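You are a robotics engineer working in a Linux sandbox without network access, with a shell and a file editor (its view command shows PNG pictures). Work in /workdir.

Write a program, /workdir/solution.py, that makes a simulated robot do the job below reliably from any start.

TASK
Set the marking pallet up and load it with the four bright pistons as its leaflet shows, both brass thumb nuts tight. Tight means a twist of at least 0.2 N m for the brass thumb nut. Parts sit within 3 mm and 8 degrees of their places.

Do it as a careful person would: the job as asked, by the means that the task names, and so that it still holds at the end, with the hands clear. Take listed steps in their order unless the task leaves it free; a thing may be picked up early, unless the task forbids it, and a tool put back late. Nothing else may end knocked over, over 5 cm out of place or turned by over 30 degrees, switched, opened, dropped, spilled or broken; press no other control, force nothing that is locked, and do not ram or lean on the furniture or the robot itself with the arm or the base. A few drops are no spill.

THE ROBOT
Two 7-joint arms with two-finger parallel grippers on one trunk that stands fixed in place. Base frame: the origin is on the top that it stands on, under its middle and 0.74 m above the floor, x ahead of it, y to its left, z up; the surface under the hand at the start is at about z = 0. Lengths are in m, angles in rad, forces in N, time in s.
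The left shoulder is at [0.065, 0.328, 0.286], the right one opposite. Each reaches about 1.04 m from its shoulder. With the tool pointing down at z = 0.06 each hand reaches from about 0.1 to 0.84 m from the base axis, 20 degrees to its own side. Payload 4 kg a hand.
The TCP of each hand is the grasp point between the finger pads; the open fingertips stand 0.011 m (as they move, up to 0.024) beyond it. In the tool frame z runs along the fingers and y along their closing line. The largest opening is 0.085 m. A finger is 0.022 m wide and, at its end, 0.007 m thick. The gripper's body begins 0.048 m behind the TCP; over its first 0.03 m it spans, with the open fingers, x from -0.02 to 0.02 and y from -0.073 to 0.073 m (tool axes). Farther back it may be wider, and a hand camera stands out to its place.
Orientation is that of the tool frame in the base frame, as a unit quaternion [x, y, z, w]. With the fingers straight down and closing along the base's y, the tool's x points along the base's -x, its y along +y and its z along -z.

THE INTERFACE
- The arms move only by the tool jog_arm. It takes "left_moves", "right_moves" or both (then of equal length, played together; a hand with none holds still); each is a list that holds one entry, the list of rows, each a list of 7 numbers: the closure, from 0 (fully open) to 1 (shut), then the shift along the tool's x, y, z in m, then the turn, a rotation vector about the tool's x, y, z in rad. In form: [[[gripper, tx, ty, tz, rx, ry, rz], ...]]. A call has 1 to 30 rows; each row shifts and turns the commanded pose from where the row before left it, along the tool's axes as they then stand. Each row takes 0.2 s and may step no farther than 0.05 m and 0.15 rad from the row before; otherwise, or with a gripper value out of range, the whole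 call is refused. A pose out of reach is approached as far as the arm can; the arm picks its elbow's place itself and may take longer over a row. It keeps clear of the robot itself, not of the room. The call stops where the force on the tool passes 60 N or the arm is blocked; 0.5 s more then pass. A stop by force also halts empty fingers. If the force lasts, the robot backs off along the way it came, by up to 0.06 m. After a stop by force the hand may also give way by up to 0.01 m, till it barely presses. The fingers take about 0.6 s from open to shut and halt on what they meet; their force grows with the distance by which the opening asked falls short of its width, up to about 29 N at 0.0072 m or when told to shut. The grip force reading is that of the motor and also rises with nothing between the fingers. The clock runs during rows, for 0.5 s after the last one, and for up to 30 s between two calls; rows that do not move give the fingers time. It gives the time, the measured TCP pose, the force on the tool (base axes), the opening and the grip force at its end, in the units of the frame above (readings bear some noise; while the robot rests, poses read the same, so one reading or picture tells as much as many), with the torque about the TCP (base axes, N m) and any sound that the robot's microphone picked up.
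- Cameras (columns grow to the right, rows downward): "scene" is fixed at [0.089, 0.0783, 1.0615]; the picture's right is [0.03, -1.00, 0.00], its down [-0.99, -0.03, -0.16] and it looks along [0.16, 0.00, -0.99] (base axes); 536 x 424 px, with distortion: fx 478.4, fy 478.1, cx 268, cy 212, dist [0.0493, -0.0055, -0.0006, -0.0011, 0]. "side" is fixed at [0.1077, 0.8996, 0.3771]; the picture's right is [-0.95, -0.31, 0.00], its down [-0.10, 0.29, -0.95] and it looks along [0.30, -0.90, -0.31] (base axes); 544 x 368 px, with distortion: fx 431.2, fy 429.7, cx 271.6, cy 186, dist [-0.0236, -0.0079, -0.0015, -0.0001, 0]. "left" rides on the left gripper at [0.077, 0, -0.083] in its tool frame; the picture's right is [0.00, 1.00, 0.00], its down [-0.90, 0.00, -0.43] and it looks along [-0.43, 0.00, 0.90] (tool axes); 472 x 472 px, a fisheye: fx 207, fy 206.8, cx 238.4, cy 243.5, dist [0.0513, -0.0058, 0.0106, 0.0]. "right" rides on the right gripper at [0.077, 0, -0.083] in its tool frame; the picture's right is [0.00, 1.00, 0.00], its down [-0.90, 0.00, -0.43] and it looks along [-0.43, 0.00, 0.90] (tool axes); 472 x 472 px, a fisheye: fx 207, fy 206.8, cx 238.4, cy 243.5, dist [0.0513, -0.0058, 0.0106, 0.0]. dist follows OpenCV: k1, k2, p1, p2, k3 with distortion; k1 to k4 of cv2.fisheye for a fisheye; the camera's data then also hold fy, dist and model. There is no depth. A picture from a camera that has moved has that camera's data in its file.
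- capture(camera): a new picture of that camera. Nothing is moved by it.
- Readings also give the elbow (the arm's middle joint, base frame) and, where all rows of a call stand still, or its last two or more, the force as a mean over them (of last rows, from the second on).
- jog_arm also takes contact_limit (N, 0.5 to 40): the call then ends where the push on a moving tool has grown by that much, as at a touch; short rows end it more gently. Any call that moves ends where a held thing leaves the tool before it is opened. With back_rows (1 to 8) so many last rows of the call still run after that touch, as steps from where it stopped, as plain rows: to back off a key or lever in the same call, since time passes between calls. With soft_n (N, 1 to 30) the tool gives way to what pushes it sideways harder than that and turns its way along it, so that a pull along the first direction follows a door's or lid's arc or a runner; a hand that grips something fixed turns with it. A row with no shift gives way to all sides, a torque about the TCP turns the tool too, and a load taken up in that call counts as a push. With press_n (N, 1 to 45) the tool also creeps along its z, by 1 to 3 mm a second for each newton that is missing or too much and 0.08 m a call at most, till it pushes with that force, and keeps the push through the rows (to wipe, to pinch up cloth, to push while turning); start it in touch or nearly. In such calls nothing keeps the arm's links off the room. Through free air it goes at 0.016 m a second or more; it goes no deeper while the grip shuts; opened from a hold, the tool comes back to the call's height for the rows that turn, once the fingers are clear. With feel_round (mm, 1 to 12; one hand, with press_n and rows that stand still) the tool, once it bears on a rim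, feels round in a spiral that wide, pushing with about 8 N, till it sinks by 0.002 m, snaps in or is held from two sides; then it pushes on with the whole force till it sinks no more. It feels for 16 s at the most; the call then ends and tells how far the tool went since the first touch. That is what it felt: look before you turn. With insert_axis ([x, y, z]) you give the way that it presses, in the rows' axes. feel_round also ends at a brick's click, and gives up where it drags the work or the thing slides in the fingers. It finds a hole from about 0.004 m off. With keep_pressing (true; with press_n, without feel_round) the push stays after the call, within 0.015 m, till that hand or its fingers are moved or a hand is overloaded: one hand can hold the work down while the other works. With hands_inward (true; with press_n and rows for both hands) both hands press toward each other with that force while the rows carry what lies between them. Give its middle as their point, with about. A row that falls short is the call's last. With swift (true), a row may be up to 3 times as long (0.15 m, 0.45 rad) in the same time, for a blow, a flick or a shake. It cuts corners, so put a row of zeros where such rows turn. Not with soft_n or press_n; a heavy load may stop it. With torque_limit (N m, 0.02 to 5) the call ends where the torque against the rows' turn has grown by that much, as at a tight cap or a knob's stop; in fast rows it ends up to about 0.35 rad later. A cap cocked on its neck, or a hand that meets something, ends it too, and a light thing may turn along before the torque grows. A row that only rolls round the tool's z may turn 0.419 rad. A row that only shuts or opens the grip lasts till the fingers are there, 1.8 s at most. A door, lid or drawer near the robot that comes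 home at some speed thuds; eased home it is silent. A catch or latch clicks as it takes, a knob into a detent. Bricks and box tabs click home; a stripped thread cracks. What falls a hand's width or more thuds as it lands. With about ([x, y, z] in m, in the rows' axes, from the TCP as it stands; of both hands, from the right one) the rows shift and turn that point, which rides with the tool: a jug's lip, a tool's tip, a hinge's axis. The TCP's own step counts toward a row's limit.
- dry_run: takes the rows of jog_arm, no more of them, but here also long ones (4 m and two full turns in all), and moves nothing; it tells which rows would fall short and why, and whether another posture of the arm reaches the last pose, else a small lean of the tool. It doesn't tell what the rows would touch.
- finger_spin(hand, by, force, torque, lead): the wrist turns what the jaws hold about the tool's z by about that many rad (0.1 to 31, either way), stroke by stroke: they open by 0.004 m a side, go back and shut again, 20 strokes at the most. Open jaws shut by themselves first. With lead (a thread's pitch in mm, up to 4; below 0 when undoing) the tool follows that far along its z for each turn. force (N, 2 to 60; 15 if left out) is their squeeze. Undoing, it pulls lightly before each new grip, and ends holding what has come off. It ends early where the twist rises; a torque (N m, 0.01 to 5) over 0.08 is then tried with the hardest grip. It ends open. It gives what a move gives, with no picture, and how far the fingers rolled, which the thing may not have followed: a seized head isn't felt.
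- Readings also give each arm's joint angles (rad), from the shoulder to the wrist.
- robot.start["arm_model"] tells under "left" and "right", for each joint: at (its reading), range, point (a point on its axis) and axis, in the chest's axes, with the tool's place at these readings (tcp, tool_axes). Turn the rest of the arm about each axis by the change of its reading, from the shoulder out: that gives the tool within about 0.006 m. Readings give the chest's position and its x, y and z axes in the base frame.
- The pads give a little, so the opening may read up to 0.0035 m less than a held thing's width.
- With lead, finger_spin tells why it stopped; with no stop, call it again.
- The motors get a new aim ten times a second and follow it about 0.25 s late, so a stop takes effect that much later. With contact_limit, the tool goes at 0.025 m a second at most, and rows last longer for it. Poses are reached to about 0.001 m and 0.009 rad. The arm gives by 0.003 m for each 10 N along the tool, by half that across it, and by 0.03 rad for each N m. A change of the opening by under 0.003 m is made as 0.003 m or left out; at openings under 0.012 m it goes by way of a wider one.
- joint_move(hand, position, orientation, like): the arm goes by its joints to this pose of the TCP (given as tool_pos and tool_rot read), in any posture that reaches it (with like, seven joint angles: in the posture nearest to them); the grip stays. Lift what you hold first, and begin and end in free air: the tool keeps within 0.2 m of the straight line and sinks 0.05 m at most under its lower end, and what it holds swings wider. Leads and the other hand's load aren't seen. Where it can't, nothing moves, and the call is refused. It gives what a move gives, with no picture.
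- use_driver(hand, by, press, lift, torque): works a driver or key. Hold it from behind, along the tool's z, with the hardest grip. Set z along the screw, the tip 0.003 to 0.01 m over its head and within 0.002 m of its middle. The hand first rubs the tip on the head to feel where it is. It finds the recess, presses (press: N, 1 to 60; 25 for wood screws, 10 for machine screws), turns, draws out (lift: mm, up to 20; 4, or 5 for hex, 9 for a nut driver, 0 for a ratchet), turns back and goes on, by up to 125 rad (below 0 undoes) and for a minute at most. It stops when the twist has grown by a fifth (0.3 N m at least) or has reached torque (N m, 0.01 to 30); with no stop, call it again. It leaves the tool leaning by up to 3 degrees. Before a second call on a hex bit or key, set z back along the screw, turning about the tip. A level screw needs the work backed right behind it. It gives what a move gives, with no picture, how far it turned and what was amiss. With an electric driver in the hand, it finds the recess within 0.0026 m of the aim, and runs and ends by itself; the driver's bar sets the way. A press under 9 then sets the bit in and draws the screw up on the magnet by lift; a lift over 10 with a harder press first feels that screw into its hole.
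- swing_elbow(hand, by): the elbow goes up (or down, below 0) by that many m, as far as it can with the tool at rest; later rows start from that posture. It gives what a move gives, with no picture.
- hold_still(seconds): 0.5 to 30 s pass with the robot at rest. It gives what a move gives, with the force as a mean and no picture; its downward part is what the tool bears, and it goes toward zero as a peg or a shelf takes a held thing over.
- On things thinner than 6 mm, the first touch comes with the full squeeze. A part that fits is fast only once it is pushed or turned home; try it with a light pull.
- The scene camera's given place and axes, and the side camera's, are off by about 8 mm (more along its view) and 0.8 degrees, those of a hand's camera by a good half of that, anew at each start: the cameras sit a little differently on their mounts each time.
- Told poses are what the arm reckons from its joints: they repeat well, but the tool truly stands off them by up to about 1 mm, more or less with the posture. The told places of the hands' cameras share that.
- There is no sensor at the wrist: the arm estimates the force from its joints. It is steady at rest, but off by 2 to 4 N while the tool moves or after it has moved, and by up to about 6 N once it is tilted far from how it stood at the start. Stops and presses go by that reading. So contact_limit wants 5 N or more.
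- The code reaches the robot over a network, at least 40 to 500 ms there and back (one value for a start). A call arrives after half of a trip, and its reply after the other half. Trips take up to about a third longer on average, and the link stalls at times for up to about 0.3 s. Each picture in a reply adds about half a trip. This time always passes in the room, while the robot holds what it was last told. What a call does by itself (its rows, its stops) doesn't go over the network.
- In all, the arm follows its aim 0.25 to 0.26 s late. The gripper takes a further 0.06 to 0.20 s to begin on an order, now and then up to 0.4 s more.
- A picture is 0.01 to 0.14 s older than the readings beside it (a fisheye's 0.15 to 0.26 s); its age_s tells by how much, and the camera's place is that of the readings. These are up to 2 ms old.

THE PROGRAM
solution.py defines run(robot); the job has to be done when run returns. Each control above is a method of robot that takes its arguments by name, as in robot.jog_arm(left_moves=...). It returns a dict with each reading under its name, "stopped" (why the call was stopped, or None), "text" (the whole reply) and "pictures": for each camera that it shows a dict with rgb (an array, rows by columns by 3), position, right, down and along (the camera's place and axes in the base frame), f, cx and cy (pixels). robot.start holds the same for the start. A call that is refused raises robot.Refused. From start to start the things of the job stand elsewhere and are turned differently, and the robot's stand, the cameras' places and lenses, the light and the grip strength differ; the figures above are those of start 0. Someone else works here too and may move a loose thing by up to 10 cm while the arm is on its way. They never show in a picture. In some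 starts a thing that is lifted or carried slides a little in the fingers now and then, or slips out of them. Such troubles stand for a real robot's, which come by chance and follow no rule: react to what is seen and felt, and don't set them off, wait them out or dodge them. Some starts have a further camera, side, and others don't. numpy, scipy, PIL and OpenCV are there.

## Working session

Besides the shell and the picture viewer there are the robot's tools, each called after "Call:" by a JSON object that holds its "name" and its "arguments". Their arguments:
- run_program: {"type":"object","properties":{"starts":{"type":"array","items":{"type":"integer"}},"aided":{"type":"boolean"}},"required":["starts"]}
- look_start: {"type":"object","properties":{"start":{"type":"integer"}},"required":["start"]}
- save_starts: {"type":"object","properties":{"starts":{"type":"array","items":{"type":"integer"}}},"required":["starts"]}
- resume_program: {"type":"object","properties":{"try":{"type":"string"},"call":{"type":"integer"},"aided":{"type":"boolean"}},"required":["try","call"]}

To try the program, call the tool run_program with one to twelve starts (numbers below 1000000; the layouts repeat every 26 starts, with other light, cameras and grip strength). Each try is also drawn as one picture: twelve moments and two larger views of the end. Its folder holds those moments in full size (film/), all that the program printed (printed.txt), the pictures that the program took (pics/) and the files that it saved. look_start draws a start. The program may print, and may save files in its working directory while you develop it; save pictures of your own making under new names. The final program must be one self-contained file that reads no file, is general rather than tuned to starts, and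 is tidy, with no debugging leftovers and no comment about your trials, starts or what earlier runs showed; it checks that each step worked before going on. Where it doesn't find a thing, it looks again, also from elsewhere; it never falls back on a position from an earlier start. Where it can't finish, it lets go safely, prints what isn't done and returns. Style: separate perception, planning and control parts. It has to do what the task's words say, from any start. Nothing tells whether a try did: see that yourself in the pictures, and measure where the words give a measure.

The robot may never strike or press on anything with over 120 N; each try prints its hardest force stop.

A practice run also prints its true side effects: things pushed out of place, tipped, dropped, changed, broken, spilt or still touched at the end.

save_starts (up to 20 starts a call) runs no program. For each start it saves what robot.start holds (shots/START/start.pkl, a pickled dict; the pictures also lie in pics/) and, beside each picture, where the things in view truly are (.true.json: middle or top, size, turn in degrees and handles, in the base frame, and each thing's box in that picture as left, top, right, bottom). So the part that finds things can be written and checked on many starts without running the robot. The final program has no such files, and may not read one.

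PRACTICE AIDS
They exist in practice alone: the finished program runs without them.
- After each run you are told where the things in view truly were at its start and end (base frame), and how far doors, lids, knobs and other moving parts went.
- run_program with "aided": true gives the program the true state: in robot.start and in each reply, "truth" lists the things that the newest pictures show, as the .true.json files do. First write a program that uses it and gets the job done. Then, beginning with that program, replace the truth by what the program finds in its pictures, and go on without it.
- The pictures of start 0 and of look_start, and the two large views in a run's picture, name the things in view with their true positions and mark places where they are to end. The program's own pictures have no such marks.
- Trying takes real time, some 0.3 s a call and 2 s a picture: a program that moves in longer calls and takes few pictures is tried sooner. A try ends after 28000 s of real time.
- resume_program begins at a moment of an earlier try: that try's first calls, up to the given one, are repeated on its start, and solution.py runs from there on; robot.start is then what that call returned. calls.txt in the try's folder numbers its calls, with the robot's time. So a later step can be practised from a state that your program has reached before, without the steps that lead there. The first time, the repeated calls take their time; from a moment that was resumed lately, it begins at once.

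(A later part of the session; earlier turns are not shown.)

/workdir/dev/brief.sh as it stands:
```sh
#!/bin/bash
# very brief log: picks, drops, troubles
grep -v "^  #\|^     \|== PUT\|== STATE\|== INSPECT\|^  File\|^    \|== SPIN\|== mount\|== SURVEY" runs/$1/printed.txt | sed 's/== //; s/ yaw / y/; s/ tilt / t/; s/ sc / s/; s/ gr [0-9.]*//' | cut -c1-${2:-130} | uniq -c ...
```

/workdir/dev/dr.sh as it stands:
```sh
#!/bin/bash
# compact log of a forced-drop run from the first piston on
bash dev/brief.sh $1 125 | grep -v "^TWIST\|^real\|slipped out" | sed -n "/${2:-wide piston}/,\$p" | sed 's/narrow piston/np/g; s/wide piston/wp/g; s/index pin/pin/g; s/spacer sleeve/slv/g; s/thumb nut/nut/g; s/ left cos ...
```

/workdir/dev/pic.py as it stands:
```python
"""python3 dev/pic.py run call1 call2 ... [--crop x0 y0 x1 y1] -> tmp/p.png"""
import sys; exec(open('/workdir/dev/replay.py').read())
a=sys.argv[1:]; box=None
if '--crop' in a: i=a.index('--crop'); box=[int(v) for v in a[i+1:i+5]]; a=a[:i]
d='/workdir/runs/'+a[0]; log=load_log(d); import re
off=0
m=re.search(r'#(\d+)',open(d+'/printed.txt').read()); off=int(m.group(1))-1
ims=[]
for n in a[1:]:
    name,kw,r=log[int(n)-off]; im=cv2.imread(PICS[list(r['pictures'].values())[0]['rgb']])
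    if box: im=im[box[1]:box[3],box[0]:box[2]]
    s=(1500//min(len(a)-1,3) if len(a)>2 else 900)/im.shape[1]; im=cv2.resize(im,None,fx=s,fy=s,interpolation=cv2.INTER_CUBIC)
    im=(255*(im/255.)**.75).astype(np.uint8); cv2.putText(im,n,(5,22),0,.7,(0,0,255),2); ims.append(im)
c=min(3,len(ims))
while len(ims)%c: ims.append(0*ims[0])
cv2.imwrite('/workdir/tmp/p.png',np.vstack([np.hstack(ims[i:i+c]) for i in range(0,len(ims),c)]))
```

```bash
cd /workdir && cat src/75_scout.py src/80_handler.py
```

```text
# ======================================================================================
# Control: getting about and looking
# ======================================================================================

CALIBRATION_VIEWS = ((0.36, 0, 0, (0, 0)), (0.25, -70, 0, (0, 22)), (0.19, -150, 0, (-12, 0)),
                     (0.25, 0, -15, (10, 0)), (0.25, 70, 0, (0, -22)))
INSPECTION_VIEWS = ((0.24, 0, 0, (0, 24)), (0.24, 0, 0, (0, -24)))
PLAIN_BORE = 0.6


class Scout:
    """Takes the arms through free space, and keeps the scene up to date from their cameras."""

    def __init__(self, robot):
        self.rig, self.scene = Rig(robot), Scene()
        self.cameras = list(robot.start["pictures"])
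        self.first_views = [self.rig.view(picture) for picture in robot.start["pictures"].values()]
        self.arm = None

    def planner(self, arm, but=None):
        other = self.rig.other(arm)
        solid = self.scene.obstacles(but) + self.rig.stand + other.solid(other.rest)
        return Planner(arm.chain, solid, arm.posture)

    def reach(self, arm, posture):
        """Takes an arm to a posture by a free route; tells whether it got there."""
        for _ in range(3):
            solid = self.scene.obstacles() + self.rig.stand + self.rig.other(arm).solid()
            route = Space(arm.chain, solid).route(arm.posture, posture, arm.balls())
            if route is not None and arm.follow(route):
                return True
            self.check_load(arm)
            if arm.tool[2, 3] < 2 * CARRY_HEIGHT:
                arm.rise(0.03, step=0.005, contact_limit=12)
            elif route is None:
                break
        return False

    def go(self, arm, posture):
        if not self.reach(arm, posture):
            raise Trouble("found no way for the arm")
        self.check_load(arm)

    def check_load(self, arm):
        if arm.has_lost_load():
            kind, arm.kind = arm.kind, None
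            self.scene.expect_change(arm.tool[:3, 3], kind)
            raise Trouble(f"the {kind.name} slipped out of the fingers")

    def park(self, arm):
        if travel(arm.posture, arm.rest) > 0.1:
            self.go(arm, arm.rest)

    def employ(self, arm):
        """Clears the way for one arm, and measures its camera if that is still to do."""
        self.park(self.rig.other(arm))
        if arm.mount is None:
            self.calibrate(arm)
        self.arm = arm

    def view_from(self, arm, point, distance, **wishes):
        """A picture of a point, or None if the arm can't get where it would show it."""
        posture = self.planner(arm).vantage(point, distance, **wishes)
        if posture is None or not self.reach(arm, posture):
            return None
        arm.set_opening(FULL_OPENING)
        return self.rig.look(arm)

    def look_at(self, point, distance, focus=None, **wishes):
        view = self.view_from(self.arm, point, distance, **wishes)
        if view:
            self.scene.update(view, focus if focus and self.scene.in_sight(view, focus) else None)

    def find_bore(self, piston):
        """Looks at a standing piston from the sides, first where its pin bore seems to be, till that shows plainly."""
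        facing = self.arm.facing(piston.middle)
        for side in facing + np.radians([45, -45, 90, 0, 70]):
            if piston.bore >= PLAIN_BORE or piston.fallen or piston not in self.scene.parts:
                return
            side = yaw_of(piston.frame) + np.pi / 2 if piston.bore > 0 else side
            turns = {sign: wrap(side - sign * math.radians(70) - facing, np.pi) for sign in (-1, 1)}
            sign = min(turns, key=lambda sign: abs(turns[sign]))
            self.look_at(piston.middle, 0.2, piston, yaw=facing + turns[sign], bearing=np.radians([-20, sign * 45]))

    def pallet_views(self, arm, layout, offset=0.0):
        """Pictures of the pallet from distances, yaws, pitches and bearings; yaw 0 faces away from the arm."""
        centre = self.scene.pallet[:3, 3]
        views = [self.view_from(arm, centre, distance, yaw=arm.facing(centre) + offset + math.radians(yaw),
                                pitch=math.radians(pitch), bearing=np.radians(bearing))
                 for distance, yaw, pitch, bearing in layout]
        return [view for view in views if view]

    def calibrate(self, arm):
        """Measures a hand's camera on the pallet, and the pallet with it."""
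        scene = self.scene
        for offset in (0.0, 0.5, -0.5):
            views = self.pallet_views(arm, CALIBRATION_VIEWS, offset)
            if len(views) < 3:
                continue
            pallet = scene.pallet if scene.views else levelled(find_pallet(views[0]).frame)
            mount, fit = calibrate([(view, view.blockers + scene.solids()) for view in views], pallet)
            if fit.support > 0.7:
                break
        else:
            raise Trouble(f"the {arm.side} hand's camera could not be measured")
        arm.mount = mount
        scene.set_pallet(fit.frame)
        for view in views:
            view.trust = 1
        if not scene.views:
            scene.read_layout(self.first_views + views)
        for view in views:
            scene.update(view)

    def find_layout(self):
        """Finds the pallet; where the arms may hide it, they are drawn up and aside for another look."""
        self.scene.read_layout(self.first_views)
        for _ in range(2):
            if self.scene.pallet is None:
                for arm in self.rig.arms:
                    arm.jog(shifted(arm.aim, [0, math.copysign(0.1, arm.chain.shoulder[1]), 0.04]), contact_limit=12)
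                self.first_views = [self.rig.capture(camera) for camera in self.cameras]
                self.scene.read_layout(self.first_views)
        if self.scene.pallet is None:
            raise Trouble("found no pallet")

    def survey(self):
        """Finds the pallet, the kit board and all the parts."""
        scene = self.scene
        self.find_layout()
        for arm in self.rig.arms:
            arm.rest = rest_posture(arm.chain, scene.obstacles() + self.rig.stand)
        self.employ(min(self.rig.arms, key=lambda arm: -arm.chain.shoulder[1] * scene.middle()[1]))
        if scene.kit is not None:
            for along in (0.1, -0.06):
                self.look_at(scene.kit[:3, 3] + along * X, 0.26)
        self.search(STEPS, scene.middle())

    def search(self, kinds, near):
        """Follows hints and looks over the bench, from a point outward, till none of some kinds is missing."""
        scene, spots, checked = self.scene, self.scene.ground.spots, []
        wanted = (scene.obstacles()[1:].distance(spots + 0.03 * Z) > 0) & (self.rig.stand.distance(spots) > 0.01)
        wanted &= (spots[..., 1] < scene.bench_end) & (spots[..., 1] > scene.bench_end - WORK_LENGTH + 0.05)
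        while missing := [kind for kind in kinds if scene.missing(kind)]:
            hints = [hint for hint in scene.hints(missing, near) if all(norm(hint[0] - p) > 0.04 for p in checked)]
            if hints:
                point, part = hints[0]
                checked.append(point)
                self.look_at(point, 0.17, part)
            elif (spot := scene.ground.next_search(wanted, near)) is not None:
                self.look_at(spot, 0.27)
            else:
                return

    def inspect(self):
        """Looks at the pallet from two sides, and checks that what was seated still is."""
        square = wrap(yaw_of(self.scene.pallet) + np.pi / 2 - self.arm.facing(self.scene.pallet[:3, 3]), np.pi)
        views = self.pallet_views(self.arm, INSPECTION_VIEWS, square)
        for view in views:
            self.scene.follow_pallet(view)
        self.scene.check_seated(views)
        for view in views:
            self.scene.update(view)
# ======================================================================================
# Control: taking and putting parts
# ======================================================================================


class Handler:
    """Takes parts and puts them down, and checks each move by sight and by feel."""

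    def __init__(self, scout):
        self.scout, self.rig, self.scene = scout, scout.rig, scout.scene
        self.shunned = []

    # ---- where a part can go ----

    def place_targets(self, part):
        """The open places for a part on which no other part lies."""
        kind, strays = part.kind, joined(other.solid for other in self.scene.strays() if other is not part)
        targets = [place_target(kind, self.scene.pallet, goal) for goal in self.scene.open_goals(kind)]
        return [t for t in targets if strays.distance(apply(t.frames[0], kind.model.hull)).min() > 0]

    def bench_targets(self, part, stance):
        spots = spare_spots(self.scene, part, [arm.chain for arm in self.rig.arms], self.rig.stand)
        return bench_targets(part.kind, spots, stance)

    def stopovers(self, part, stance, onward):
        """Ways of putting a part on the bench in a stance, by the cost of going on to one of some targets."""
        targets = self.bench_targets(part, stance)
        if np.isclose(stance[2, 2], math.cos(math.radians(TIPPING))):
            return [Target(target.frames, cost=3 * REGRASP) for target in targets]
        for arm in self.rig.arms if targets else ():
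            planner, extra = self.scout.planner(arm, part), REGRASP + ARM_CHANGE * (arm is not self.scout.arm)
            grasps = planner.grasps_for(Part(part.kind, targets[0].frames[0], STEADY), onward)
            for target in targets:
                station = planner.picking(Part(part.kind, target.frames[0], STEADY), onward, grasps,
                                          limit=min(target.cost, min(t.cost for t in targets) + AWKWARD) - extra)
                target.cost = station.cost + extra if station else target.cost
        return sorted(targets, key=lambda target: target.cost)

    def best_way(self, part, targets, best=None):
        """The cost, arm and grasp that bring a part to one of some targets, unless a better way is known."""
        for arm in sorted(self.rig.arms, key=lambda arm: arm is not self.scout.arm) if targets else ():
            extra = ARM_CHANGE * (arm is not self.scout.arm)
            station = self.scout.planner(arm, part).picking(
                part, targets, reachable_grasps(part), self.shunned, best[0] - extra if best else np.inf)
            best = (station.cost + extra, arm, station, targets) if station else best
        return best

    def choose(self, part):
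        """How to take a part: to its place if that can well be done, else to where it can be gripped anew.

        A fallen part may have to be put down several times: in the open, and then more nearly upright.
        A fallen piston is always stood up first, so that its bore can be found.
        """
        targets = self.place_targets(part)
        way = None if part.fallen and part.kind in PISTONS else self.best_way(part, targets)
        for i, stance in enumerate(stances(part) if targets else ()):
            if not way or way[0] > (UNTRIED if i else AWKWARD):
                stopovers = self.stopovers(part, stance, targets)
                way, targets = self.best_way(part, stopovers, way), targets + stopovers[:16]
        return way and way[1:]

    def go_to_work(self, part, plan):
        """Takes the arm for which a plan gives the better station to its entry; gives the station."""
        ways = [(arm, plan(self.scout.planner(arm, part))) for arm in self.rig.arms]
        arm, station = min(((arm, station) for arm, station in ways if station), default=(None, None),
                           key=lambda way: way[1].cost + ARM_CHANGE * (way[0] is not self.scout.arm))
        if station is None:
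            raise Trouble(f"found no room for the fingers at the {part.kind.name}")
        self.scout.employ(arm)
        self.scout.go(arm, station.entry)
        return station

    # ---- taking ----

    def track(self, arm, part, planned, station, at_hand=False):
        """Looks at a part again, and gives the station's pose moved along with it.

        Between the fingers it can be hard to make out; unless it shows elsewhere, they are left to feel for it.
        """
        kind = planned.kind
        self.scene.update(self.rig.look(arm), part, FAIR if at_hand else np.inf)
        if at_hand and part not in self.scene.parts and self.scene.missing(kind):
            self.scene.parts.append(part)
        if part.goal is not None:
            raise Trouble(f"the {kind.name} is in its place already")
        distance, angle = kind.mismatch(part.frame, planned.frame, kind.is_round and part.fallen)
        if part not in self.scene.parts or part.kind is not kind or distance > 0.007 or angle > 0.3:
            self.scene.expect_change(planned.middle, kind)
            raise Trouble(f"the {kind.name} is not where it was seen")
        return kind.twin(part.frame, planned.frame, kind.is_round) @ inverse(planned.frame) @ station.tool

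    def grip(self, arm, part, planned, station, tool):
        """Brings the fingers round a part and shuts them."""
        kind, grip = part.kind, station.grip
        stopped = arm.jog(tool, step=0.005, pause=1, contact_limit=9)
        if stopped and gap(arm.tool, tool)[0] > 0.003:
            raise Trouble(f"the fingers met something on their way to the {kind.name}")
        tool = self.track(arm, part, planned, station, at_hand=True)
        if gap(tool, arm.aim)[0] > MM or gap(tool, arm.aim)[1] > 0.03:
            arm.jog(tool, step=0.003, contact_limit=9)
        hold = squared(grip, inverse(arm.tool) @ part.frame)
        arm.set_opening(0)
        if abs(arm.opening - grip.width) > 0.004:
            self.scene.expect_change(part.middle, kind)
            part.since = self.scene.epoch
            arm.set_opening(max(arm.opening, grip.width) + PLAY)
            raise Trouble(f"the fingers did not shut on the {kind.name}")
        self.scene.parts.remove(part)
        arm.kind, arm.grip, arm.hold, arm.gripped = kind, grip, hold, hold

    def square_up(self, part):
        """Squeezes a part that leaves no room for a grip as it lies, which turns it square to the fingers."""
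        station = self.go_to_work(part, lambda planner: planner.squeezing(part, self.shunned))
        arm, hover = self.scout.arm, station.tool @ pose(-HOVER * Z)
        self.shunned.append(station.tool)
        arm.set_opening(station.grip.width + PLAY)
        arm.jog(hover)
        arm.jog(station.tool, step=0.005, contact_limit=9)
        arm.set_opening(0)
        arm.set_opening(arm.opening + PLAY)
        arm.jog(hover, step=0.012)

    def take(self, part, arm, station):
        """Takes a part and lifts it; off the bench only just over its neighbours, so that it can't fall far."""
        planned = copy.copy(part)
        height = CARRY_HEIGHT if part.kind is MASK or part in self.scene.strays() else LOW_CARRY
        self.scout.employ(arm)
        self.shunned.append(station.tool)
        if not self.scout.reach(arm, station.entry):
            self.shunned += [station.tool] * 3
            raise Trouble(f"found no way for the arm to the {part.kind.name}")
        arm.set_opening(self.scout.planner(arm, part).widest_opening(station.grip.width, station.tool))
        tool = self.track(arm, part, planned, station)
        if not part.trusted and part.kind.model.colour not in BRIGHT:
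            raise Trouble(f"what was taken for a {part.kind.name} does not look like one from near")
        hover = tool @ pose(-HOVER * Z)
        arm.jog(hover)
        try:
            self.grip(arm, part, planned, station, tool)
        except Trouble:
            arm.jog(hover)
            raise
        self.shunned.clear()
        lift = max(least_lift(arm.kind), carry_lift(arm.kind, part.frame, height))
        if arm.chain.refine(arm.posture, shifted(arm.aim, (lift + 0.02) * Z), 8)[1] > MM:
            lift = least_lift(arm.kind)
        arm.rise(lift, step=0.015)
        self.scout.check_load(arm)

    def move(self, part):
        """Brings a part to its place, or to where it can be taken better; failing that, looks at things anew."""
        way = self.choose(part)
        if way:
            arm, station, targets = way
            self.take(part, arm, station)
            self.put(targets)
            return
        if part.fallen:
            with contextlib.suppress(Trouble):
                self.square_up(part)
        self.scene.parts = [other for other in self.scene.parts if other is not part]
        self.scene.expect_change(self.scene.pallet[:3, 3], part.kind)
        self.scout.look_at(part.middle, 0.17)
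        raise Trouble(f"found no way to bring the {part.kind.name} to its place")

    # ---- putting ----

    def measure_hold(self, arm):
        """Looks at the held part and the pallet in one picture."""
        self.scout.check_load(arm)
        view = self.rig.look(arm)
        fit = self.scene.find_held(view, arm.kind, arm.tool, arm.hold, arm.gripped, apply(arm.gripped, arm.grip.centre))
        if fit.support > 0.4:
            arm.hold = fit.frame
        view.blockers += arm.load().moved(arm.tool).grown(MM)
        self.scene.follow_pallet(view)
        return view

    def seat_pose(self, arm, station):
        """The tool's pose that has the held part at its target."""
        frame = station.tool @ station.hold
        if station.target.goal is not None:
            frame = arm.kind.twin(self.scene.pallet @ station.target.goal, frame)
        return frame @ inverse(arm.hold)

    def descend(self, arm, seat):
        """Lets the held part straight down till it bears; gives how far over its seat that is."""
        arm.rise(seat[2, 3] - 0.002 - arm.aim[2, 3], step=0.003, contact_limit=8)
        self.scout.check_load(arm)
        return arm.tool[2, 3] - seat[2, 3]

    def lower(self, arm, seat):
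        """Lets the held part down, feeling for the way in where it catches; tells whether it got near enough.

        The mask plate can catch on the studs' shoulders just over its place, so less slack lets it off at first.
        """
        arm.jog(shifted(seat, (arm.kind.entry - arm.kind.proud + 0.002) * Z))
        for attempt in range(3):
            if attempt:
                arm.feel_for_hole(10, 0.003)
            slack = 0.0025 if arm.kind in PISTONS else 0.0015 if arm.kind is MASK and attempt < 2 else 0.005
            if self.descend(arm, seat) < slack:
                return True
        return False

    def peck(self, arm, seat, rim, offset, axes):
        """Lets the held pin down at the likeliest spot still untried, till its tip is past a rim.

        The rim's height and the offset round which the spots lie, along some axes, count from the seat.
        """
        spots = np.array(list(itertools.product(np.linspace(-4, 4, 21) * MM, repeat=len(axes)))) @ axes
        odds, height = np.exp(-0.5 * (norm(spots) / 0.0015) ** 2), arm.tool[2, 3] - seat[2, 3]
        for _ in range(4 * len(axes) + 1):
            if height > rim - 0.003:
                hover = min(height + 0.002, rim + 0.007)
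                arm.jog(shifted(seat, offset + spots[np.argmax(odds)] + hover * Z), step=0.003)
                height = self.descend(arm, seat)
                odds *= ramp(norm((offset + spots - (arm.tool - seat)[:3, 3])[:, :2]), 0.001, 0.003)
        return height <= rim - 0.003

    def thread_pin(self, arm, seat, goal):
        """Finds the hole in the tab, then swings the tab till the pin finds the pallet's hole too.

        Feeling round under load would swing the pin between the pads, so it is lifted between tries.
        """
        offset = self.scene.tab_offset(goal)
        offset *= norm(offset) > 0.8 * MM
        if not self.peck(arm, seat, PIN.entry, offset, [X, Y]):
            return False
        over_hole = (arm.aim - seat)[:3, 3] * [1, 1, 0] - offset
        return (self.peck(arm, seat, PIN.entry - TAB_HEIGHT * MM, over_hole, [self.scene.pallet[:3, 0]])
                and (arm.tool[2, 3] - seat[2, 3] < 0.003 or self.descend(arm, seat) < 0.005))

    def insert(self, arm, station):
        """Lines the held part up over its target by sight and lets it down; tells whether it got there."""
        kind, goal = arm.kind, station.target.goal
        entry = 0.0 if goal is None else kind.entry
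        seat = self.seat_pose(arm, station)
        arm.jog(shifted(seat, (arm.aim[2, 3] - seat[2, 3]) * Z))
        arm.jog(shifted(seat, (entry + 0.007) * Z), step=0.005, pause=1, contact_limit=12)
        view = self.measure_hold(arm)
        seat = self.seat_pose(arm, station)
        if gap(arm.tool, shifted(seat, (entry + 0.007) * Z))[0] > 0.012:
            return False
        if goal is None:
            return self.descend(arm, shifted(seat, -0.004 * Z)) < 0.012
        if kind is PIN:
            self.scene.follow_tab(view, goal)
            return self.thread_pin(arm, seat, goal)
        return self.lower(arm, shifted(seat, kind.proud * Z))

    def bring(self, arm, targets):
        """Carries the held part to one of some targets; gives the station if it's ready to be let go there."""
        shunned = []
        for _ in range(4):
            station = targets and self.scout.planner(arm).placing(arm.kind, arm.grip, arm.hold, targets, shunned)
            if not station:
                break
            if not self.scout.reach(arm, station.entry):
                shunned.append(station.tool)
                continue
            arm.play([np.zeros(6)])
            self.measure_hold(arm)
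            seat = self.seat_pose(arm, station)
            targets = [t if t.goal is None else place_target(arm.kind, self.scene.pallet, t.goal) for t in targets]
            if gap(seat, station.tool)[0] > 0.02 or gap(seat, station.tool)[1] > 0.2:
                continue
            height = arm.aim[2, 3]
            if self.insert(arm, station):
                return station
            arm.rise(max(0.0, height - arm.aim[2, 3]), step=0.012)
            targets = [t for t in targets if t.goal is not None or not t.shares_spot(station.target)]
        return None

    def draw_back(self, arm, width):
        """Opens the fingers, lifts them clear and gives a picture of what they held."""
        arm.set_opening(max(arm.opening, width + PLAY))
        arm.rise(0.05, step=0.012, pause=1)
        return self.rig.look(arm)

    def let_go(self, arm, station):
        """Releases the held part, and looks whether it stays where it was put.

        A pin that lies on its tab looks much like one that stands in it, so in doubt it is identified afresh.
        """
        scene, kind, goal, frame = self.scene, arm.kind, station.target.goal, arm.tool @ arm.hold
        if goal is not None:
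            frame = shifted(kind.twin(scene.pallet @ goal, frame, kind.symmetry == 1), kind.proud * Z)
        arm.kind = None
        view = self.draw_back(arm, arm.grip.width)
        part = scene.find_seated(view, kind, frame)
        scene.parts.append(part)
        if kind is PIN and goal is not None:
            scene.follow_tab(view, goal)
        if kind is not PIN or part.score > 0.7:
            scene.notice_seated(part)
        if part.goal is not None or part.score > SURE and scene.stud_under(part) is not None:
            scene.follow_pallet(view)
        else:
            scene.expect_change(frame[:3, 3], kind)
            scene.update(view, part)
        arm.rise(max(0.0, arm.chain.tool(station.entry)[2, 3] - arm.aim[2, 3]))

    def put(self, targets):
        """Puts the held part at one of some targets, or failing that on the bench."""
        arm = self.scout.arm
        station = self.bring(arm, targets)
        if station is None:
            self.put_aside(arm)
        else:
            self.let_go(arm, station)

    def put_aside(self, arm):
        """Puts the held part on a free spot of the bench, or failing that right where it is."""
        part = Part(arm.kind, arm.tool @ arm.hold, LEANING)
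        tries = (self.bring(arm, self.bench_targets(part, stance)) for stance in stances(part))
        station = next(filter(None, tries), None)
        if station is None:
            arm.rise(-apply(arm.tool, arm.balls()[:, :3])[:, 2].min(), step=0.004, contact_limit=8)
            station = Station(arm.tool, arm.posture, 0.0, Target(None), arm.grip, arm.hold)
        self.let_go(arm, station)

    # ---- the thumb nuts ----

    def felt_twist(self, arm):
        """Turns a nut a little with the hardest grip; its twist is what the wrist loses on letting go."""
        arm.set_opening(0)
        arm.jog(arm.aim @ flat_pose(0, 0, 0, 0.1))
        gripped = arm.torque[2]
        arm.set_opening(NUT.width + PLAY)
        return gripped - arm.torque[2]

    def screw_down(self, arm, tool):
        """Spins a nut down its stud and tightens it; tells whether it is felt to be tight.

        A leaning hand wanders off the nut as it spins, so it is set back on it more often.
        """
        stint = 15.0 if np.pi - tilt_of(tool) < 0.02 else 5.0
        for spun in np.arange(0, 80, stint):
            height = max(NUT.proud - spun / (2 * np.pi) * THREAD_PITCH * MM, MM)
            aim = shifted(tool @ flat_pose(0, 0, 0, yaw_of(inverse(tool) @ arm.aim)), height * Z)
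            arm.set_opening(NUT.width + 2 * PLAY)
            if arm.jog(aim, step=0.005, contact_limit=9) and gap(arm.tool, aim)[0] > 0.004:
                return False
            if arm.spin(stint, 1.6 * TIGHT, THREAD_PITCH):
                arm.make_room_to_roll(0.9)
                twists = []
                while len(twists) < 8 and max(twists, default=0) < 1.25 * TIGHT:
                    twists.append(self.felt_twist(arm))
                if max(twists) > TIGHT:
                    return True
        return False

    def tighten(self, nut):
        """Tightens a nut that sits on its stud; it counts once it is felt to be tight and seen to be down."""
        scene, seat = self.scene, self.scene.pallet @ self.scene.stud_under(nut)
        station = self.go_to_work(nut, lambda planner: planner.spinning(seat))
        arm = self.scout.arm
        tight = self.screw_down(arm, station.tool)
        view = self.draw_back(arm, NUT.width + PLAY)
        seen = scene.find_seated(view, NUT, seat, nut)
        if tight:
            scene.claim_goal(seen)
        if seen.goal is None:
            scene.expect_change(seat[:3, 3], NUT)
            scene.update(view, nut)
            raise (Trouble if tight else Fruitless)("a thumb nut is not tight yet")
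        vars(nut).update(vars(seen))
```

```bash
cd /workdir && bash dev/dr.sh 039_start159 "narrow piston" | cut -c1-170 | head -70; echo ======; bash dev/dr.sh 039_start167 "narrow piston" | cut -c1-170 | head -70
```

```text
PICK np (111 512 -0.0) y-38 t0.0 s1.08 S c 1.0 pitch 15 grip 0 goal 1.8s
the np is not where it was seen
PICK np (125 422 -0.0) y6.4 t0.0 s0.92 S c 2.4 pitch 30 grip 0 goal 3.2s
DROP np (247 618 119) y-8.6 t6.8
PICK np (92 504 0.0) y-37 t0.0 s0.82 S c 1.4 pitch 22 grip 0 goal 2.2s
      3 found no np
GIVE UP np
PICK key (407 789 20) y86 t0.0 s0.94 S c 0.5 pitch 0 grip 0 goal 1.2s
DROP key (246 690 119) y-179 t1.1
NOWAY key (256 708 3.3) y-131 t89 s1.07 L
SQUEEZE key (256 708 3.3) y-131 t89 s1.07 L (241 721 26) yaw 0.0 tilt 180 w 46 cost 0.3
SQUEEZE key (256 708 3.3) y-131 t89 s1.07 L None
found no way to bring the key to its place
NOWAY key (253 708 6.5) y-136 t94 s0.90 L
SQUEEZE key (253 708 6.5) y-136 t94 s0.90 L (240 722 26) yaw 0.0 tilt 180 w 48 cost 0.3
SQUEEZE key (253 708 6.5) y-136 t94 s0.90 L None
found no way to bring the key to its place
NOWAY key (258 708 4.2) y-138 t86 s0.92 L
SQUEEZE key (258 708 4.2) y-138 t86 s0.92 L (244 719 28) yaw -75 tilt 165 w 42 cost 0.8
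SQUEEZE key (258 708 4.2) y-138 t86 s0.92 L None
found no way to bring the key to its place
PICK key (254 705 3.0) y-138 t84 s0.90 L c 16 pitch 72 grip 1 STAGE0 3.0s
PICK key (499 330 0.6) y133 t0.7 s0.95 S c 0.6 pitch 0 grip 0 goal 0.4s
PICK slv (391 917 20) y0.9 t0.0 s1.09 S c 0.5 pitch 8 grip 0 goal 1.5s
DROP slv (368 644 120) y117 t6.7
PICK slv (369 643 18) y0.5 t0.0 s0.81 S c 0.1 pitch 0 grip 0 goal 0.6s
PICK slv (389 869 20) y0.8 t0.0 s1.07 S c 0.4 pitch 8 grip 0 goal 0.7s
PICK mask plate (326 368 0.0) y-3.1 t0.0 s0.94 S c 0.8 pitch 0 grip 0 goal 0.8s
PICK nut (439 914 20) y-0.2 t0.0 s1.00 S c 1.0 pitch 0 grip 0 goal 2.2s
DROP nut (391 576 120) y-17 t7.4
PICK nut (436 858 20) y-0.0 t0.0 s0.89 S c 0.6 pitch 0 grip 0 goal 0.7s
PICK nut (406 551 13) y-118 t89 s0.67 L c 10 pitch 110 grip 0 STAGE90 32.3s
PICK nut (408 451 13) y0.4 t90 s0.72 S c 5.1 pitch 60 grip 0 goal 2.0s
The pallet is set up and loaded; both nuts are tight.
======
PICK np (313 -40 0.0) y5.2 t0.0 s0.95 S c 0.4 pitch 8 grip 0 goal 1.1s
DROP np (314 174 120) y-92 t4.6
PICK np (305 166 18) y-17 t0.1 s1.03 S c 2.1 pitch 8 grip 0 goal 5.3s
the np is not where it was seen
PICK np (305 166 18) y-98 t0.1 s1.09 S c 1.8 pitch 8 grip 0 goal 4.7s
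PICK np (167 234 -0.0) y-72 t0.0 s1.13 S c 2.3 pitch 30 grip 0 goal 4.1s
DROP np (296 219 119) y-84 t4.9
PICK np (163 156 39) y-125 t179 s0.69 L c 11 pitch 135 grip 0 STAGE90 130.1s
PICK np (348 -29 21) y30 t90 s0.66 L c 6.3 pitch 50 grip 0 STAGE0 8.2s
PICK np (311 70 -0.7) y-94 t0.5 s0.90 S c 0.3 pitch 8 grip 0 goal 0.5s
      2 found no np
GIVE UP np
PICK key (458 443 20) y91 t0.0 s0.93 S c 0.9 pitch 0 grip 0 goal 1.4s
DROP key (279 174 120) y89 t7.4
PICK key (274 -20 12) y85 t96 s0.95 L c 9.5 pitch 60 grip 0 goal 4.2s
PICK key (243 157 6.9) y-162 t42 s0.78 L right cost 19 pitch 90 grip 0 STAGE43 48.5s
found no way for the arm to the key
PICK key (243 157 6.9) y-162 t42 s0.78 L right cost 14 pitch 72 grip 0 goal 9.1s
the key is not where it was seen
PICK key (295 138 21) y-137 t90 s0.71 S right cost 17 pitch 72 grip 1 goal 5.8s
the key is not where it was seen
PICK key (266 163 18) y85 t0.0 s0.87 S right cost 0.2 pitch 0 grip 0 goal 0.5s
the key is not where it was seen
PICK key (261 182 53) y-95 t132 s0.75 L right cost 42 pitch 135 grip 0 STAGE132 35.6s
the key is in its place already
PICK slv (437 521 20) y0.0 t0.0 s1.07 S c 0.3 pitch 0 grip 0 goal 3.8s
DROP slv (385 407 119) y-26 t4.8
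PICK key (247 157 16) y-162 t41 s0.68 L c 6.0 pitch 0 grip 0 goal 1.8s
the key is not where it was seen
PICK key (261 180 25) y91 t37 s0.79 L c 1.4 pitch 15 grip 0 goal 0.5s
the key is not where it was seen
PICK key (224 175 -4.1) y91 t32 s0.78 L c 6.0 pitch 8 grip 1 goal 2.0s
the key is not where it was seen
PICK key (215 176 22) y98 t82 s0.67 L c 9.5 pitch 40 grip 1 goal 3.5s
the key is not where it was seen
PICK key (257 174 21) y92 t21 s0.76 L c 1.8 pitch 8 grip 0 goal 1.1s
the key is not where it was seen
PICK key (262 176 18) y90 t0.0 s0.80 S c 0.8 pitch 8 grip 0 goal 0.7s
the key is in its place already
PICK slv (384 408 20) y0.9 t0.0 s1.13 S c 0.3 pitch 0 grip 0 goal 0.6s
PICK slv (437 569 20) y0.3 t0.0 s1.05 S c 0.4 pitch 0 grip 0 goal 0.6s
PICK mask plate (456 22 0.0) y90 t0.0 s0.99 S c 0.5 pitch 0 grip 0 goal 0.8s
PICK nut (485 513 20) y-4.0 t0.0 s0.94 S c 0.6 pitch 0 grip 0 goal 0.8s
DROP nut (365 372 120) y-40 t6.7
PICK nut (484 569 20) y0.0 t0.0 s0.84 S c 0.7 pitch 0 grip 0 goal 0.6s
PICK nut (485 570 20) y43 t6.4 s0.86 L c 0.6 pitch 0 grip 0 goal 0.9s
PICK nut (335 385 -0.0) y0.0 t0.0 s0.77 S c 2.1 pitch 0 grip 0 goal 1.0s
The pallet is set up and loaded; both nuts are tight.
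```

```bash
cd /workdir && grep -n "DROP narrow\|found no narrow\|PICK narrow\|GIVE UP\|SEAT narrow\|LET" runs/039_start159/printed.txt | cut -c1-160 | head -20; echo; grep -n "DROP narrow\|found no narrow\|PICK narrow\|GIVE UP" runs/039_start167/printed.txt | cut -c1-160 | head -20; cat dev/hooks.py | head -120
```

```text
642:== PICK narrow piston (111.7 512.8 -0.0) yaw -38.3 tilt 0.0 sc 1.08 gr 0.99 S bore 6.5 left cost 1.0 pitch 15 grip 0 goal 1.8s
658:== PICK narrow piston (125.8 422.2 -0.0) yaw 6.4 tilt 0.0 sc 0.92 gr 0.98 S bore 10.8 left cost 2.4 pitch 30 grip 0 goal 3.2s
674:== DROP narrow piston (247.7 618.9 119.5) yaw -8.6 tilt 6.8 on pallet [ 28. -25. 145.]
762:== PICK narrow piston (92.6 504.4 0.0) yaw -37.1 tilt 0.0 sc 0.82 gr 0.30 S bore 4.6 left cost 1.4 pitch 22 grip 0 goal 2.2s
997:found no narrow piston
1050:found no narrow piston
1097:found no narrow piston
1098:== GIVE UP narrow piston

626:== PICK narrow piston (313.7 -40.3 0.0) yaw 5.2 tilt 0.0 sc 0.95 gr 0.72 S bore 8.6 left cost 0.4 pitch 8 grip 0 goal 1.1s
641:== DROP narrow piston (314.1 174.7 120.0) yaw -92.5 tilt 4.6 on pallet [ 82. -27. 145.]
675:== PICK narrow piston (305.9 166.4 18.0) yaw -17.2 tilt 0.1 sc 1.03 gr 0.95 S bore 0.9 left cost 2.1 pitch 8 grip 0 goal 5.3s
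723:== PICK narrow piston (305.9 166.2 18.0) yaw -98.3 tilt 0.1 sc 1.09 gr 0.97 S bore 0.5 left cost 1.8 pitch 8 grip 0 goal 4.7s
762:== PICK narrow piston (167.6 234.8 -0.0) yaw -72.0 tilt 0.0 sc 1.13 gr 0.88 S bore 12.7 left cost 2.3 pitch 30 grip 0 goal 4.1s
777:== DROP narrow piston (296.8 219.2 119.5) yaw -84.8 tilt 4.9 on pallet [ 39. -42. 145.]
796:== PICK narrow piston (163.0 156.6 39.2) yaw -125.1 tilt 179.1 sc 0.69 gr 1.13 L bore 0.0 left cost 11.5 pitch 135 grip 0 STAGE90 130.1s
830:== PICK narrow piston (348.4 -29.6 21.4) yaw 30.0 tilt 90.0 sc 0.66 gr 0.63 L bore 0.0 left cost 6.3 pitch 50 grip 0 STAGE0 8.2s
873:== PICK narrow piston (311.0 70.1 -0.7) yaw -94.5 tilt 0.5 sc 0.90 gr 0.64 S bore 1.8 left cost 0.3 pitch 8 grip 0 goal 0.5s
974:found no narrow piston
1069:found no narrow piston
1070:== GIVE UP narrow piston


# ---------------- dev hooks ----------------
import pickle, time, sys, os, traceback
np.set_printoptions(precision=3, suppress=True, linewidth=220)
def show(F): return '(%.1f %.1f %.1f) yaw %.1f tilt %.1f' % (*(F[:3, 3] * 1000), np.degrees(yaw_of(F)), np.degrees(tilt_of(F)))
def rel(A, B):
    D = inverse(A) @ B
    return 'd %s r %s' % ((D[:3, 3] * 1000).round(1), np.degrees(rotvec(D[:3, :3])).round(1))
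DEV = dict(n=0, job=None)
class Recorder:
    def __init__(s, robot):
        s._r, s.Refused, s.start = robot, robot.Refused, robot.start
        s.f = type(robot).__name__ != 'Fake'
        s.dump('start', {}, robot.start)
    def dump(s, name, kw, r):
        if not s.f: return
        if isinstance(r, dict):
            r = dict(r); r['pictures'] = {c: {**p, 'rgb': int(np.asarray(p['rgb']).sum())} for c, p in r.get('pictures', {}).items()}
        with open('log_%02d.pkl' % (DEV['n'] // 150), 'ab') as f: pickle.dump((name, kw, r), f)
    def __getattr__(s, name):
        def call(**kw):
            DEV['n'] += 1
            try: r = getattr(s._r, name)(**kw)
            except s.Refused as e:
                s.dump(name, kw, str(e)); print('  #%d REFUSED' % DEV['n'], name, e); raise
            s.dump(name, kw, r)
            if name == 'capture': print('  #%d capture' % DEV['n']); return r
            side = kw.get('hand') or ('left' if 'left_moves' in kw else 'right')
            extra = ' | '.join(l.replace('the force on the tool changed by as much as was asked; the commanded pose now lies on the row\'s line, as far along as the tool got', 'TOUCH').replace(' (left hand)', '').replace('the left tool went since the first touch', 'went') for l in r['text'].split('\n') if not l.startswith(('time', 'left_', 'right_', 'chest', 'right joints', 'left joints')))
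            opts = {k: v for k, v in kw.items() if k not in ('hand', 'position', 'orientation', 'like', 'left_moves', 'right_moves', 'insert_axis')}
            p = np.array(r[side + '_tool_pos']) * 1000
            aim = [a for a in DEV['job'].scout.rig.arms if a.side == side][0].aim
            err = (p - aim[:3, 3] * 1000).round(1) if name == 'jog_arm' else ''
            print('  #%d %s %s %s %s e%s F%s op %.1f t %.0f %s' % (DEV['n'], side[0], name[:5], opts or '', p.round(1), err, np.array(r[side + '_ft_force']), r[side + '_opening'] * 1000, r['time'], extra))
            return r
        return call
def trace(cls, name, after=None, before=None):
    f = getattr(cls, name)
    def g(*a, **k):
        if before: before(*a, **k)
        t = time.process_time(); r = f(*a, **k)
        if after: after(r, time.process_time() - t, *a, **k)
        return r
    setattr(cls, name, g)
def ptxt(p): return '%s %s sc %.2f gr %.2f %s' % (p.kind.name, show(p.frame), p.score, p.grain * 1000, 'S' if p.spread is STEADY else 'L') + (' bore %.1f' % p.bore if p.kind in PISTONS else '')
def before_update(sc, view, focus=None, enough=0): DEV['parts'] = list(sc.parts); DEV['old'] = None if focus is None else focus.frame
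def after_update(r, t, sc, view, focus=None, enough=0):
    for p in sc.parts:
        if p not in DEV['parts']: print('     + ' + ptxt(p))
    for p in DEV['parts']:
        if p not in sc.parts: print('     - ' + ptxt(p))
    if focus is not None: print('     focus', ptxt(focus), rel(DEV['old'], focus.frame))
    if t > 3: print('     update %.1f s' % t)
trace(Scene, 'update', after_update, before_update)
_held = Scene.find_held
Scene.find_held = lambda sc, *a: _held(*a)
trace(Scene, 'find_held', lambda r, t, sc, v, k, tool, hold, *a: print('     held sup %.2f n %d' % (r.support, r.counts[0]), 'shift', ((apply(r.frame, k.model.middle) - apply(hold, k.model.middle)) * 1000).round(1), 'rot', np.degrees(rotvec(r.frame[:3, :3] @ hold[:3, :3].T)).round(1)))
trace(Scene, 'fit_pallet', lambda r, t, sc, m, v, F, reaches: reaches and print('     pallet sup %.2f n %d' % (r.support, r.counts[0]), rel(sc.pallet, r.frame)))
trace(Handler, 'felt_twist', lambda r, t, *a: print('== TWIST %.3f' % r))
trace(Scout, 'inspect', None, lambda s: print('== INSPECT'))
trace(Scene, 'find_seated', lambda r, t, sc, v, k, F, *a: print('     seated', ptxt(r), 'vs release', rel(F, r.frame), 'vs goal', min((rel(sc.pallet @ g, k.twin(r.frame, sc.pallet @ g)) for g in k.goals if norm((sc.pallet @ g - r.frame)[:2, 3]) < .02), default='')))
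trace(Scene, 'follow_tab', lambda r, t, sc, v, g: print('     tab hole off by', (sc.tab_offset(g) * 1000).round(1)))
trace(Planner, 'spinning', lambda r, t, *a: print('== SPIN', None if r is None else 'lean %.0f cost %.1f' % (180 - np.degrees(tilt_of(r.tool)), r.cost)))
trace(Planner, 'squeezing', lambda r, t, pl, p, s: print('== SQUEEZE', ptxt(p), r and '%s w %.0f cost %.1f' % (show(r.tool), r.grip.width * 1000, r.cost)))
trace(Handler, 'choose', lambda r, t, j, p: print('== NOWAY', ptxt(p)) if not r else print('== PICK', ptxt(p), r[0].side, 'cost %.1f pitch %.0f grip %d' % (r[1].cost, 180 - np.degrees(tilt_of(r[1].hold)), p.kind.grips.index(r[1].grip)), 'goal' if r[1].target.goal is not None else 'STAGE%.0f' % np.degrees(tilt_of(r[1].target.frames[0])), '%.1fs' % t))
trace(Planner, 'placing', lambda r, t, *a: print('== PUT', None if r is None else '%s cost %.1f' % (show(r.tool @ r.hold), r.cost)))
trace(Scout, 'calibrate', lambda r, t, j, a: print('== mount', show(a.mount), 'pallet', show(j.scene.pallet)))
trace(Scout, 'survey', lambda r, t, j: print('== SURVEY\n' + '\n'.join('     ' + ptxt(p) for p in sorted(j.scene.parts, key=lambda p: p.kind.name))))
def save_state(j, kind):
    j = j.scout
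    if not j.rig.robot.f: return
    sc = j.scene
    st = dict(n=DEV['n'], start={k: v for k, v in DEV['start'].items() if k != 'pictures'}, arm=j.arm.side, ground={k: getattr(sc.ground, k).astype(bool) for k in ('bare', 'filled', 'searched', 'vacant')}, clutter=vars(sc.clutter),
              scene={k: getattr(sc, k) for k in ('pallet', 'kit', 'leaflets', 'bench_end', 'changed')},
              arms={a.side: dict(mount=a.mount, rest=a.rest, closure=a.closure, aim=a.aim) for a in j.rig.arms},
              parts=[(STEPS.index(p.kind), p.frame, p.spread is STEADY, p.score, p.grain, [i for i, g in enumerate(p.kind.goals) if g is p.goal], p.bore) for p in sc.parts], upset=[STEPS.index(k) for k in sc.upset])
    pickle.dump(st, open('state_%03d.pkl' % DEV['n'], 'wb')); print('== STATE', DEV['n'], kind.name)
trace(Job, 'advance', None, save_state)
def guard(cls, name):
    f = getattr(cls, name)
    def g(*a, **k):
        try: return f(*a, **k)
        except Trouble: raise
        except Exception: print('CRASH in', name); traceback.print_exc(file=sys.stdout); raise
    setattr(cls, name, g)
for c, n in ((Job, 'advance'), (Scout, 'inspect'), (Scout, 'survey'), (Handler, 'put_aside')): guard(c, n)
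_run, _init = run, Job.__init__
def init(j, robot):
    _init(j, robot); DEV['job'] = j
Job.__init__ = init
def load_state(j):
    st, sc = DEV['state'], j.scene
    vars(sc).update(st['scene']); vars(sc.ground).update(st['ground']); sc.ground.filled = sc.ground.filled.astype(int); sc.clutter = Solid(**st['clutter'])
    for a in j.rig.arms:
        vars(a).update(st['arms'][a.side])
        if a.side == st['arm']: j.arm = a
    sc.upset |= {STEPS[k] for k in st.get('upset', [])}
    for k, F, steady, score, grain, g, *bore in st['parts']:
        sc.parts.append(Part(STEPS[k], F, STEADY if steady else LEANING, score, 0, grain, STEPS[k].goals[g[0]] if g else None, 0, 0))
def run(robot):
    DEV['start'] = robot.start
    if RESUME:
        sts = [pickle.load(open(f if f[0] == '/' else '/workdir/runs/%s/state_%03d.pkl' % (f.split(':')[0], int(f.split(':')[1])), 'rb')) for f in RESUME.split(',')]
        st = DEV['state'] = min(sts, key=lambda st: sum(norm(a['aim'][:3, 3] - robot.start[s + '_tool_pos']) for s, a in st['arms'].items())); DEV['n'] = st['n']
        robot.start.setdefault('arm_model', st['start']['arm_model']); robot.start.setdefault('pictures', {})
        Scout.survey = load_state
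    t = time.time()
    try: _run(Recorder(robot))
    except Exception: print('CRASH'); traceback.print_exc(file=sys.stdout)
    print('real %.0f s cpu %.0f s calls %d' % (time.time() - t, time.process_time(), DEV['n']))
```

```bash
cd /workdir && sed -n 674,760p runs/039_start159/printed.txt | cut -c1-150 | grep -v "jog_a\|joint" | head -70; echo ...; sed -n 873,990p runs/039_start167/printed.txt | cut -c1-170 | grep -v "joint" | head -80
```

```text
== DROP narrow piston (247.7 618.9 119.5) yaw -8.6 tilt 6.8 on pallet [ 28. -25. 145.]
the narrow piston slipped out of the fingers
== STATE 417 narrow piston
== INSPECT
  #420 capture
  #423 capture
     pallet sup 0.84 n 566 d [ 0.   0.1 -0.1] r [ 0.  -0.1  0. ]
     pallet sup 0.85 n 554 d [ 0.3 -0.2 -0.2] r [0.1 0.1 0. ]
     update 12.6 s
     update 5.0 s
  #426 capture
     + narrow piston (-133.7 394.6 21.7) yaw -89.6 tilt 90.0 sc 0.51 gr 2.38 S bore 0.0
     update 11.6 s
  #429 capture
     + narrow piston (284.8 584.2 57.4) yaw 163.7 tilt 177.3 sc 0.52 gr 1.20 L bore 0.0
     update 12.0 s
  #432 capture
     - narrow piston (284.8 584.2 57.4) yaw 163.7 tilt 177.3 sc 0.52 gr 1.20 L bore 0.0
     focus narrow piston (284.8 584.2 57.4) yaw 163.7 tilt 177.3 sc 0.52 gr 1.20 L bore 0.0 d [0. 0. 0.] r [0. 0. 0.]
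     update 13.7 s
  #435 capture
     + narrow piston (64.2 1007.2 32.0) yaw -98.4 tilt 106.7 sc 0.50 gr 1.67 L bore 0.0
     update 21.4 s
  #438 capture
  #442 capture
     update 9.6 s
  #446 capture
  #449 capture
  #454 capture
  #458 capture
  #462 capture
     - narrow piston (64.2 1007.2 32.0) yaw -98.4 tilt 106.7 sc 0.50 gr 1.67 L bore 0.0
     update 5.7 s
  #466 capture
     - narrow piston (-133.7 394.6 21.7) yaw -89.6 tilt 90.0 sc 0.51 gr 2.38 S bore 0.0
  #470 capture
  #475 capture
  #478 capture
     update 25.7 s
...
== PICK narrow piston (311.0 70.1 -0.7) yaw -94.5 tilt 0.5 sc 0.90 gr 0.64 S bore 1.8 left cost 0.3 pitch 8 grip 0 goal 0.5s
  #537 l jog_a  [322.4  67.9 112.8] e[ 0.3 -0.5  0.2] F[0.1 0.3 1.8] op 70.0 t 1437 
  #538 capture
     focus narrow piston (311.0 69.0 -0.7) yaw -96.8 tilt 0.5 sc 0.93 gr 0.84 S bore 2.3 d [1.2 0.1 0. ] r [ 0.  -0.  -2.3]
  #539 l jog_a  [322.4  67.9 112.8] e[0.4 0.7 0.2] F[-0.1  0.3  1.9] op 70.0 t 1440 
  #540 l jog_a {'contact_limit': 9} [312.5  68.9  42.6] e[-0.2  0.4 -0.7] F[0.1 0.4 0.4] op 70.0 t 1444 
  #541 capture
     focus narrow piston (310.5 69.0 -0.7) yaw -97.0 tilt 0.5 sc 0.91 gr 0.55 S bore 4.0 d [-0.  -0.5  0. ] r [ 0.  -0.  -0.2]
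  #542 l jog_a  [312.8  68.9  42.9] e[ 0.1  0.4 -0.4] F[0.  1.  0.4] op 44.0 t 1446 
  #543 l jog_a  [312.8  68.1 109.4] e[ 0.1 -0.4  0.2] F[-0.5  0.2  0.8] op 21.6 t 1447 stopped in row 5: the held thing left the tool; the commanded pose is now the measu
the narrow piston slipped out of the fingers
== STATE 543 narrow piston
== INSPECT
  #545 l jog_a  [421.5 162.9 154.3] e[0.4 0.2 0. ] F[ 0.5  0.7 -0.3] op 85.3 t 1459 
  #546 capture
  #548 l jog_a  [421.5 358.3 153.9] e[ 0.4  0.4 -0.4] F[0.2 0.7 1.3] op 85.3 t 1476 
  #549 capture
     pallet sup 0.85 n 533 d [ 0.3 -0.  -0.1] r [ 0.  0. -0.]
     pallet sup 0.87 n 535 d [-0.2  0.3 -0.6] r [-0. -0.  0.]
     + narrow piston (336.1 128.9 21.6) yaw -97.2 tilt 84.6 sc 0.67 gr 1.51 L bore 0.0
     update 22.1 s
  #551 l jog_a  [333.   -6.6 137.4] e[ 0.3 -0.3  0.4] F[-0.3  0.1  2. ] op 85.3 t 1504 
  #552 capture
  #554 l jog_a  [339.2  51.4 126.3] e[-0.   0.   0.4] F[-0.9  0.9  1.4] op 85.3 t 1508 
  #555 capture
     - narrow piston (319.3 125.7 0.0) yaw -0.3 tilt 0.0 sc 0.59 gr 0.92 S bore 0.0
     focus narrow piston (319.3 125.7 0.0) yaw -0.3 tilt 0.0 sc 0.59 gr 0.92 S bore 0.0 d [0. 0. 0.] r [0. 0. 0.]
  #557 l jog_a  [220.1 145.4 186.8] e[ 0.2 -0.2 -0.2] F[1.2 1.8 2.4] op 85.3 t 1513 
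  #558 capture
     + narrow piston (331.1 113.1 21.7) yaw -156.6 tilt 90.0 sc 0.54 gr 1.40 S bore 0.0
     update 7.6 s
  #560 l jog_a  [403.6 -21.5 187.6] e[ 0.3 -0.   0.6] F[0.  1.2 2.4] op 85.3 t 1529 
  #561 capture
  #563 l jog_a  [306.5 -61.3 186.6] e[-0.2  0.2 -0.4] F[0.1 0.7 1.4] op 85.3 t 1537 
  #564 capture
  #566 l jog_a  [410.1 272.3 187.5] e[ 0.1 -0.7  0.5] F[ 0.1 -0.1  2.5] op 85.3 t 1549 
  #567 capture
     + narrow piston (463.1 515.1 41.3) yaw -160.6 tilt 87.9 sc 0.55 gr 1.44 L bore 0.0
     update 16.6 s
  #569 l jog_a  [157.2  58.5 187.5] e[ 0.5 -0.   0.5] F[0.5 1.1 0.4] op 85.3 t 1576 
  #570 capture
  #572 l jog_a  [128.6 -98.3 160.7] e[ 0.  -0.1  0. ] F[1.4 1.5 0.6] op 85.3 t 1580 
  #573 capture
  #576 l jog_a  [246.8 348.2 160.7] e[ 0.5 -0.4  0. ] F[1.5 1.4 0.8] op 85.3 t 1596 
  #577 capture
     + narrow piston (-65.5 511.0 42.8) yaw 86.4 tilt 134.7 sc 0.64 gr 1.78 L bore 0.0
     + narrow piston (85.0 652.1 21.7) yaw -179.8 tilt 90.0 sc 0.59 gr 1.86 S bore 0.0
     update 11.9 s
  #580 l jog_a  [583.2 -41.6 187.3] e[-0.1 -0.1  0.3] F[0.7 1.2 1.7] op 85.3 t 1618 
  #581 capture
  #584 l jog_a  [113.3 196.5 123.3] e[ 0.  -0.2 -0.1] F[0.4 1.8 1.6] op 85.3 t 1629 
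  #585 capture
  #588 l jog_a  [475.7 455.2 187.4] e[ 0.1 -0.4  0.4] F[0.2 0.3 1.1] op 85.3 t 1642 
  #589 capture
     - narrow piston (463.1 515.1 41.3) yaw -160.6 tilt 87.9 sc 0.55 gr 1.44 L bore 0.0
     update 20.8 s
  #592 l jog_a  [122.6  69.8 160.7] e[-0.2 -0.2  0. ] F[0.  0.9 0.6] op 85.3 t 1673 
  #593 capture
  #595 l jog_a  [206.4 183.3 160.5] e[-0.4  0.1 -0.2] F[ 2.2 -0.3  1.2] op 85.3 t 1690 
  #596 capture
  #599 l jog_a  [144.7 461.9 123.2] e[-0.   0.4 -0.2] F[0.6 0.8 0.8] op 85.3 t 1697 
  #600 capture
     - narrow piston (-65.5 511.0 42.8) yaw 86.4 tilt 134.7 sc 0.64 gr 1.78 L bore 0.0
     - narrow piston (85.0 652.1 21.7) yaw -179.8 tilt 90.0 sc 0.59 gr 1.86 S bore 0.0
  #603 l jog_a  [ 155.2 -155.4  186.7] e[ 0.8  0.2 -0.3] F[1.  0.4 1.5] op 85.3 t 1710 
  #604 capture
  #608 l jog_a  [581.4 528.1 160.5] e[-0.  -0.1 -0.2] F[-0.1 -0.2  1. ] op 85.3 t 1718 
  #609 capture
  #611 l jog_a  [207.  609.7 187.5] e[-0.  -0.3  0.5] F[1.2 0.6 2. ] op 85.3 t 1727 
  #612 capture
     update 5.5 s
found no narrow piston
== STATE 612 narrow piston
  #614 l jog_a  [295.9 434.2 187.4] e[ 0.3 -0.2  0.4] F[-0.1  0.9  1.9] op 85.3 t 1743 
  #615 capture
     update 5.5 s
  #617 l jog_a  [420.6 304.1 187.4] e[ 0.5 -0.3  0.4] F[1.6 0.3 2. ] op 85.3 t 1752 
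  #618 capture
     update 7.3 s
  #620 l jog_a  [237.3 399.8 187.1] e[ 0.3 -0.2  0.1] F[ 0.5 -0.3  2. ] op 85.3 t 1772 
```

```bash
cd /workdir && python3 dev/pic.py 039_start159 420 429 432 && cp tmp/p.png tmp/p1.png && python3 dev/pic.py 039_start167 549 552 555 && python3 -c "
import cv2,numpy as np
cv2.imwrite('/workdir/tmp/p.png',np.vstack([cv2.imread('/workdir/tmp/p1.png'),cv2.imread('/workdir/tmp/p.png')]))"
```

```text
(no output)
```

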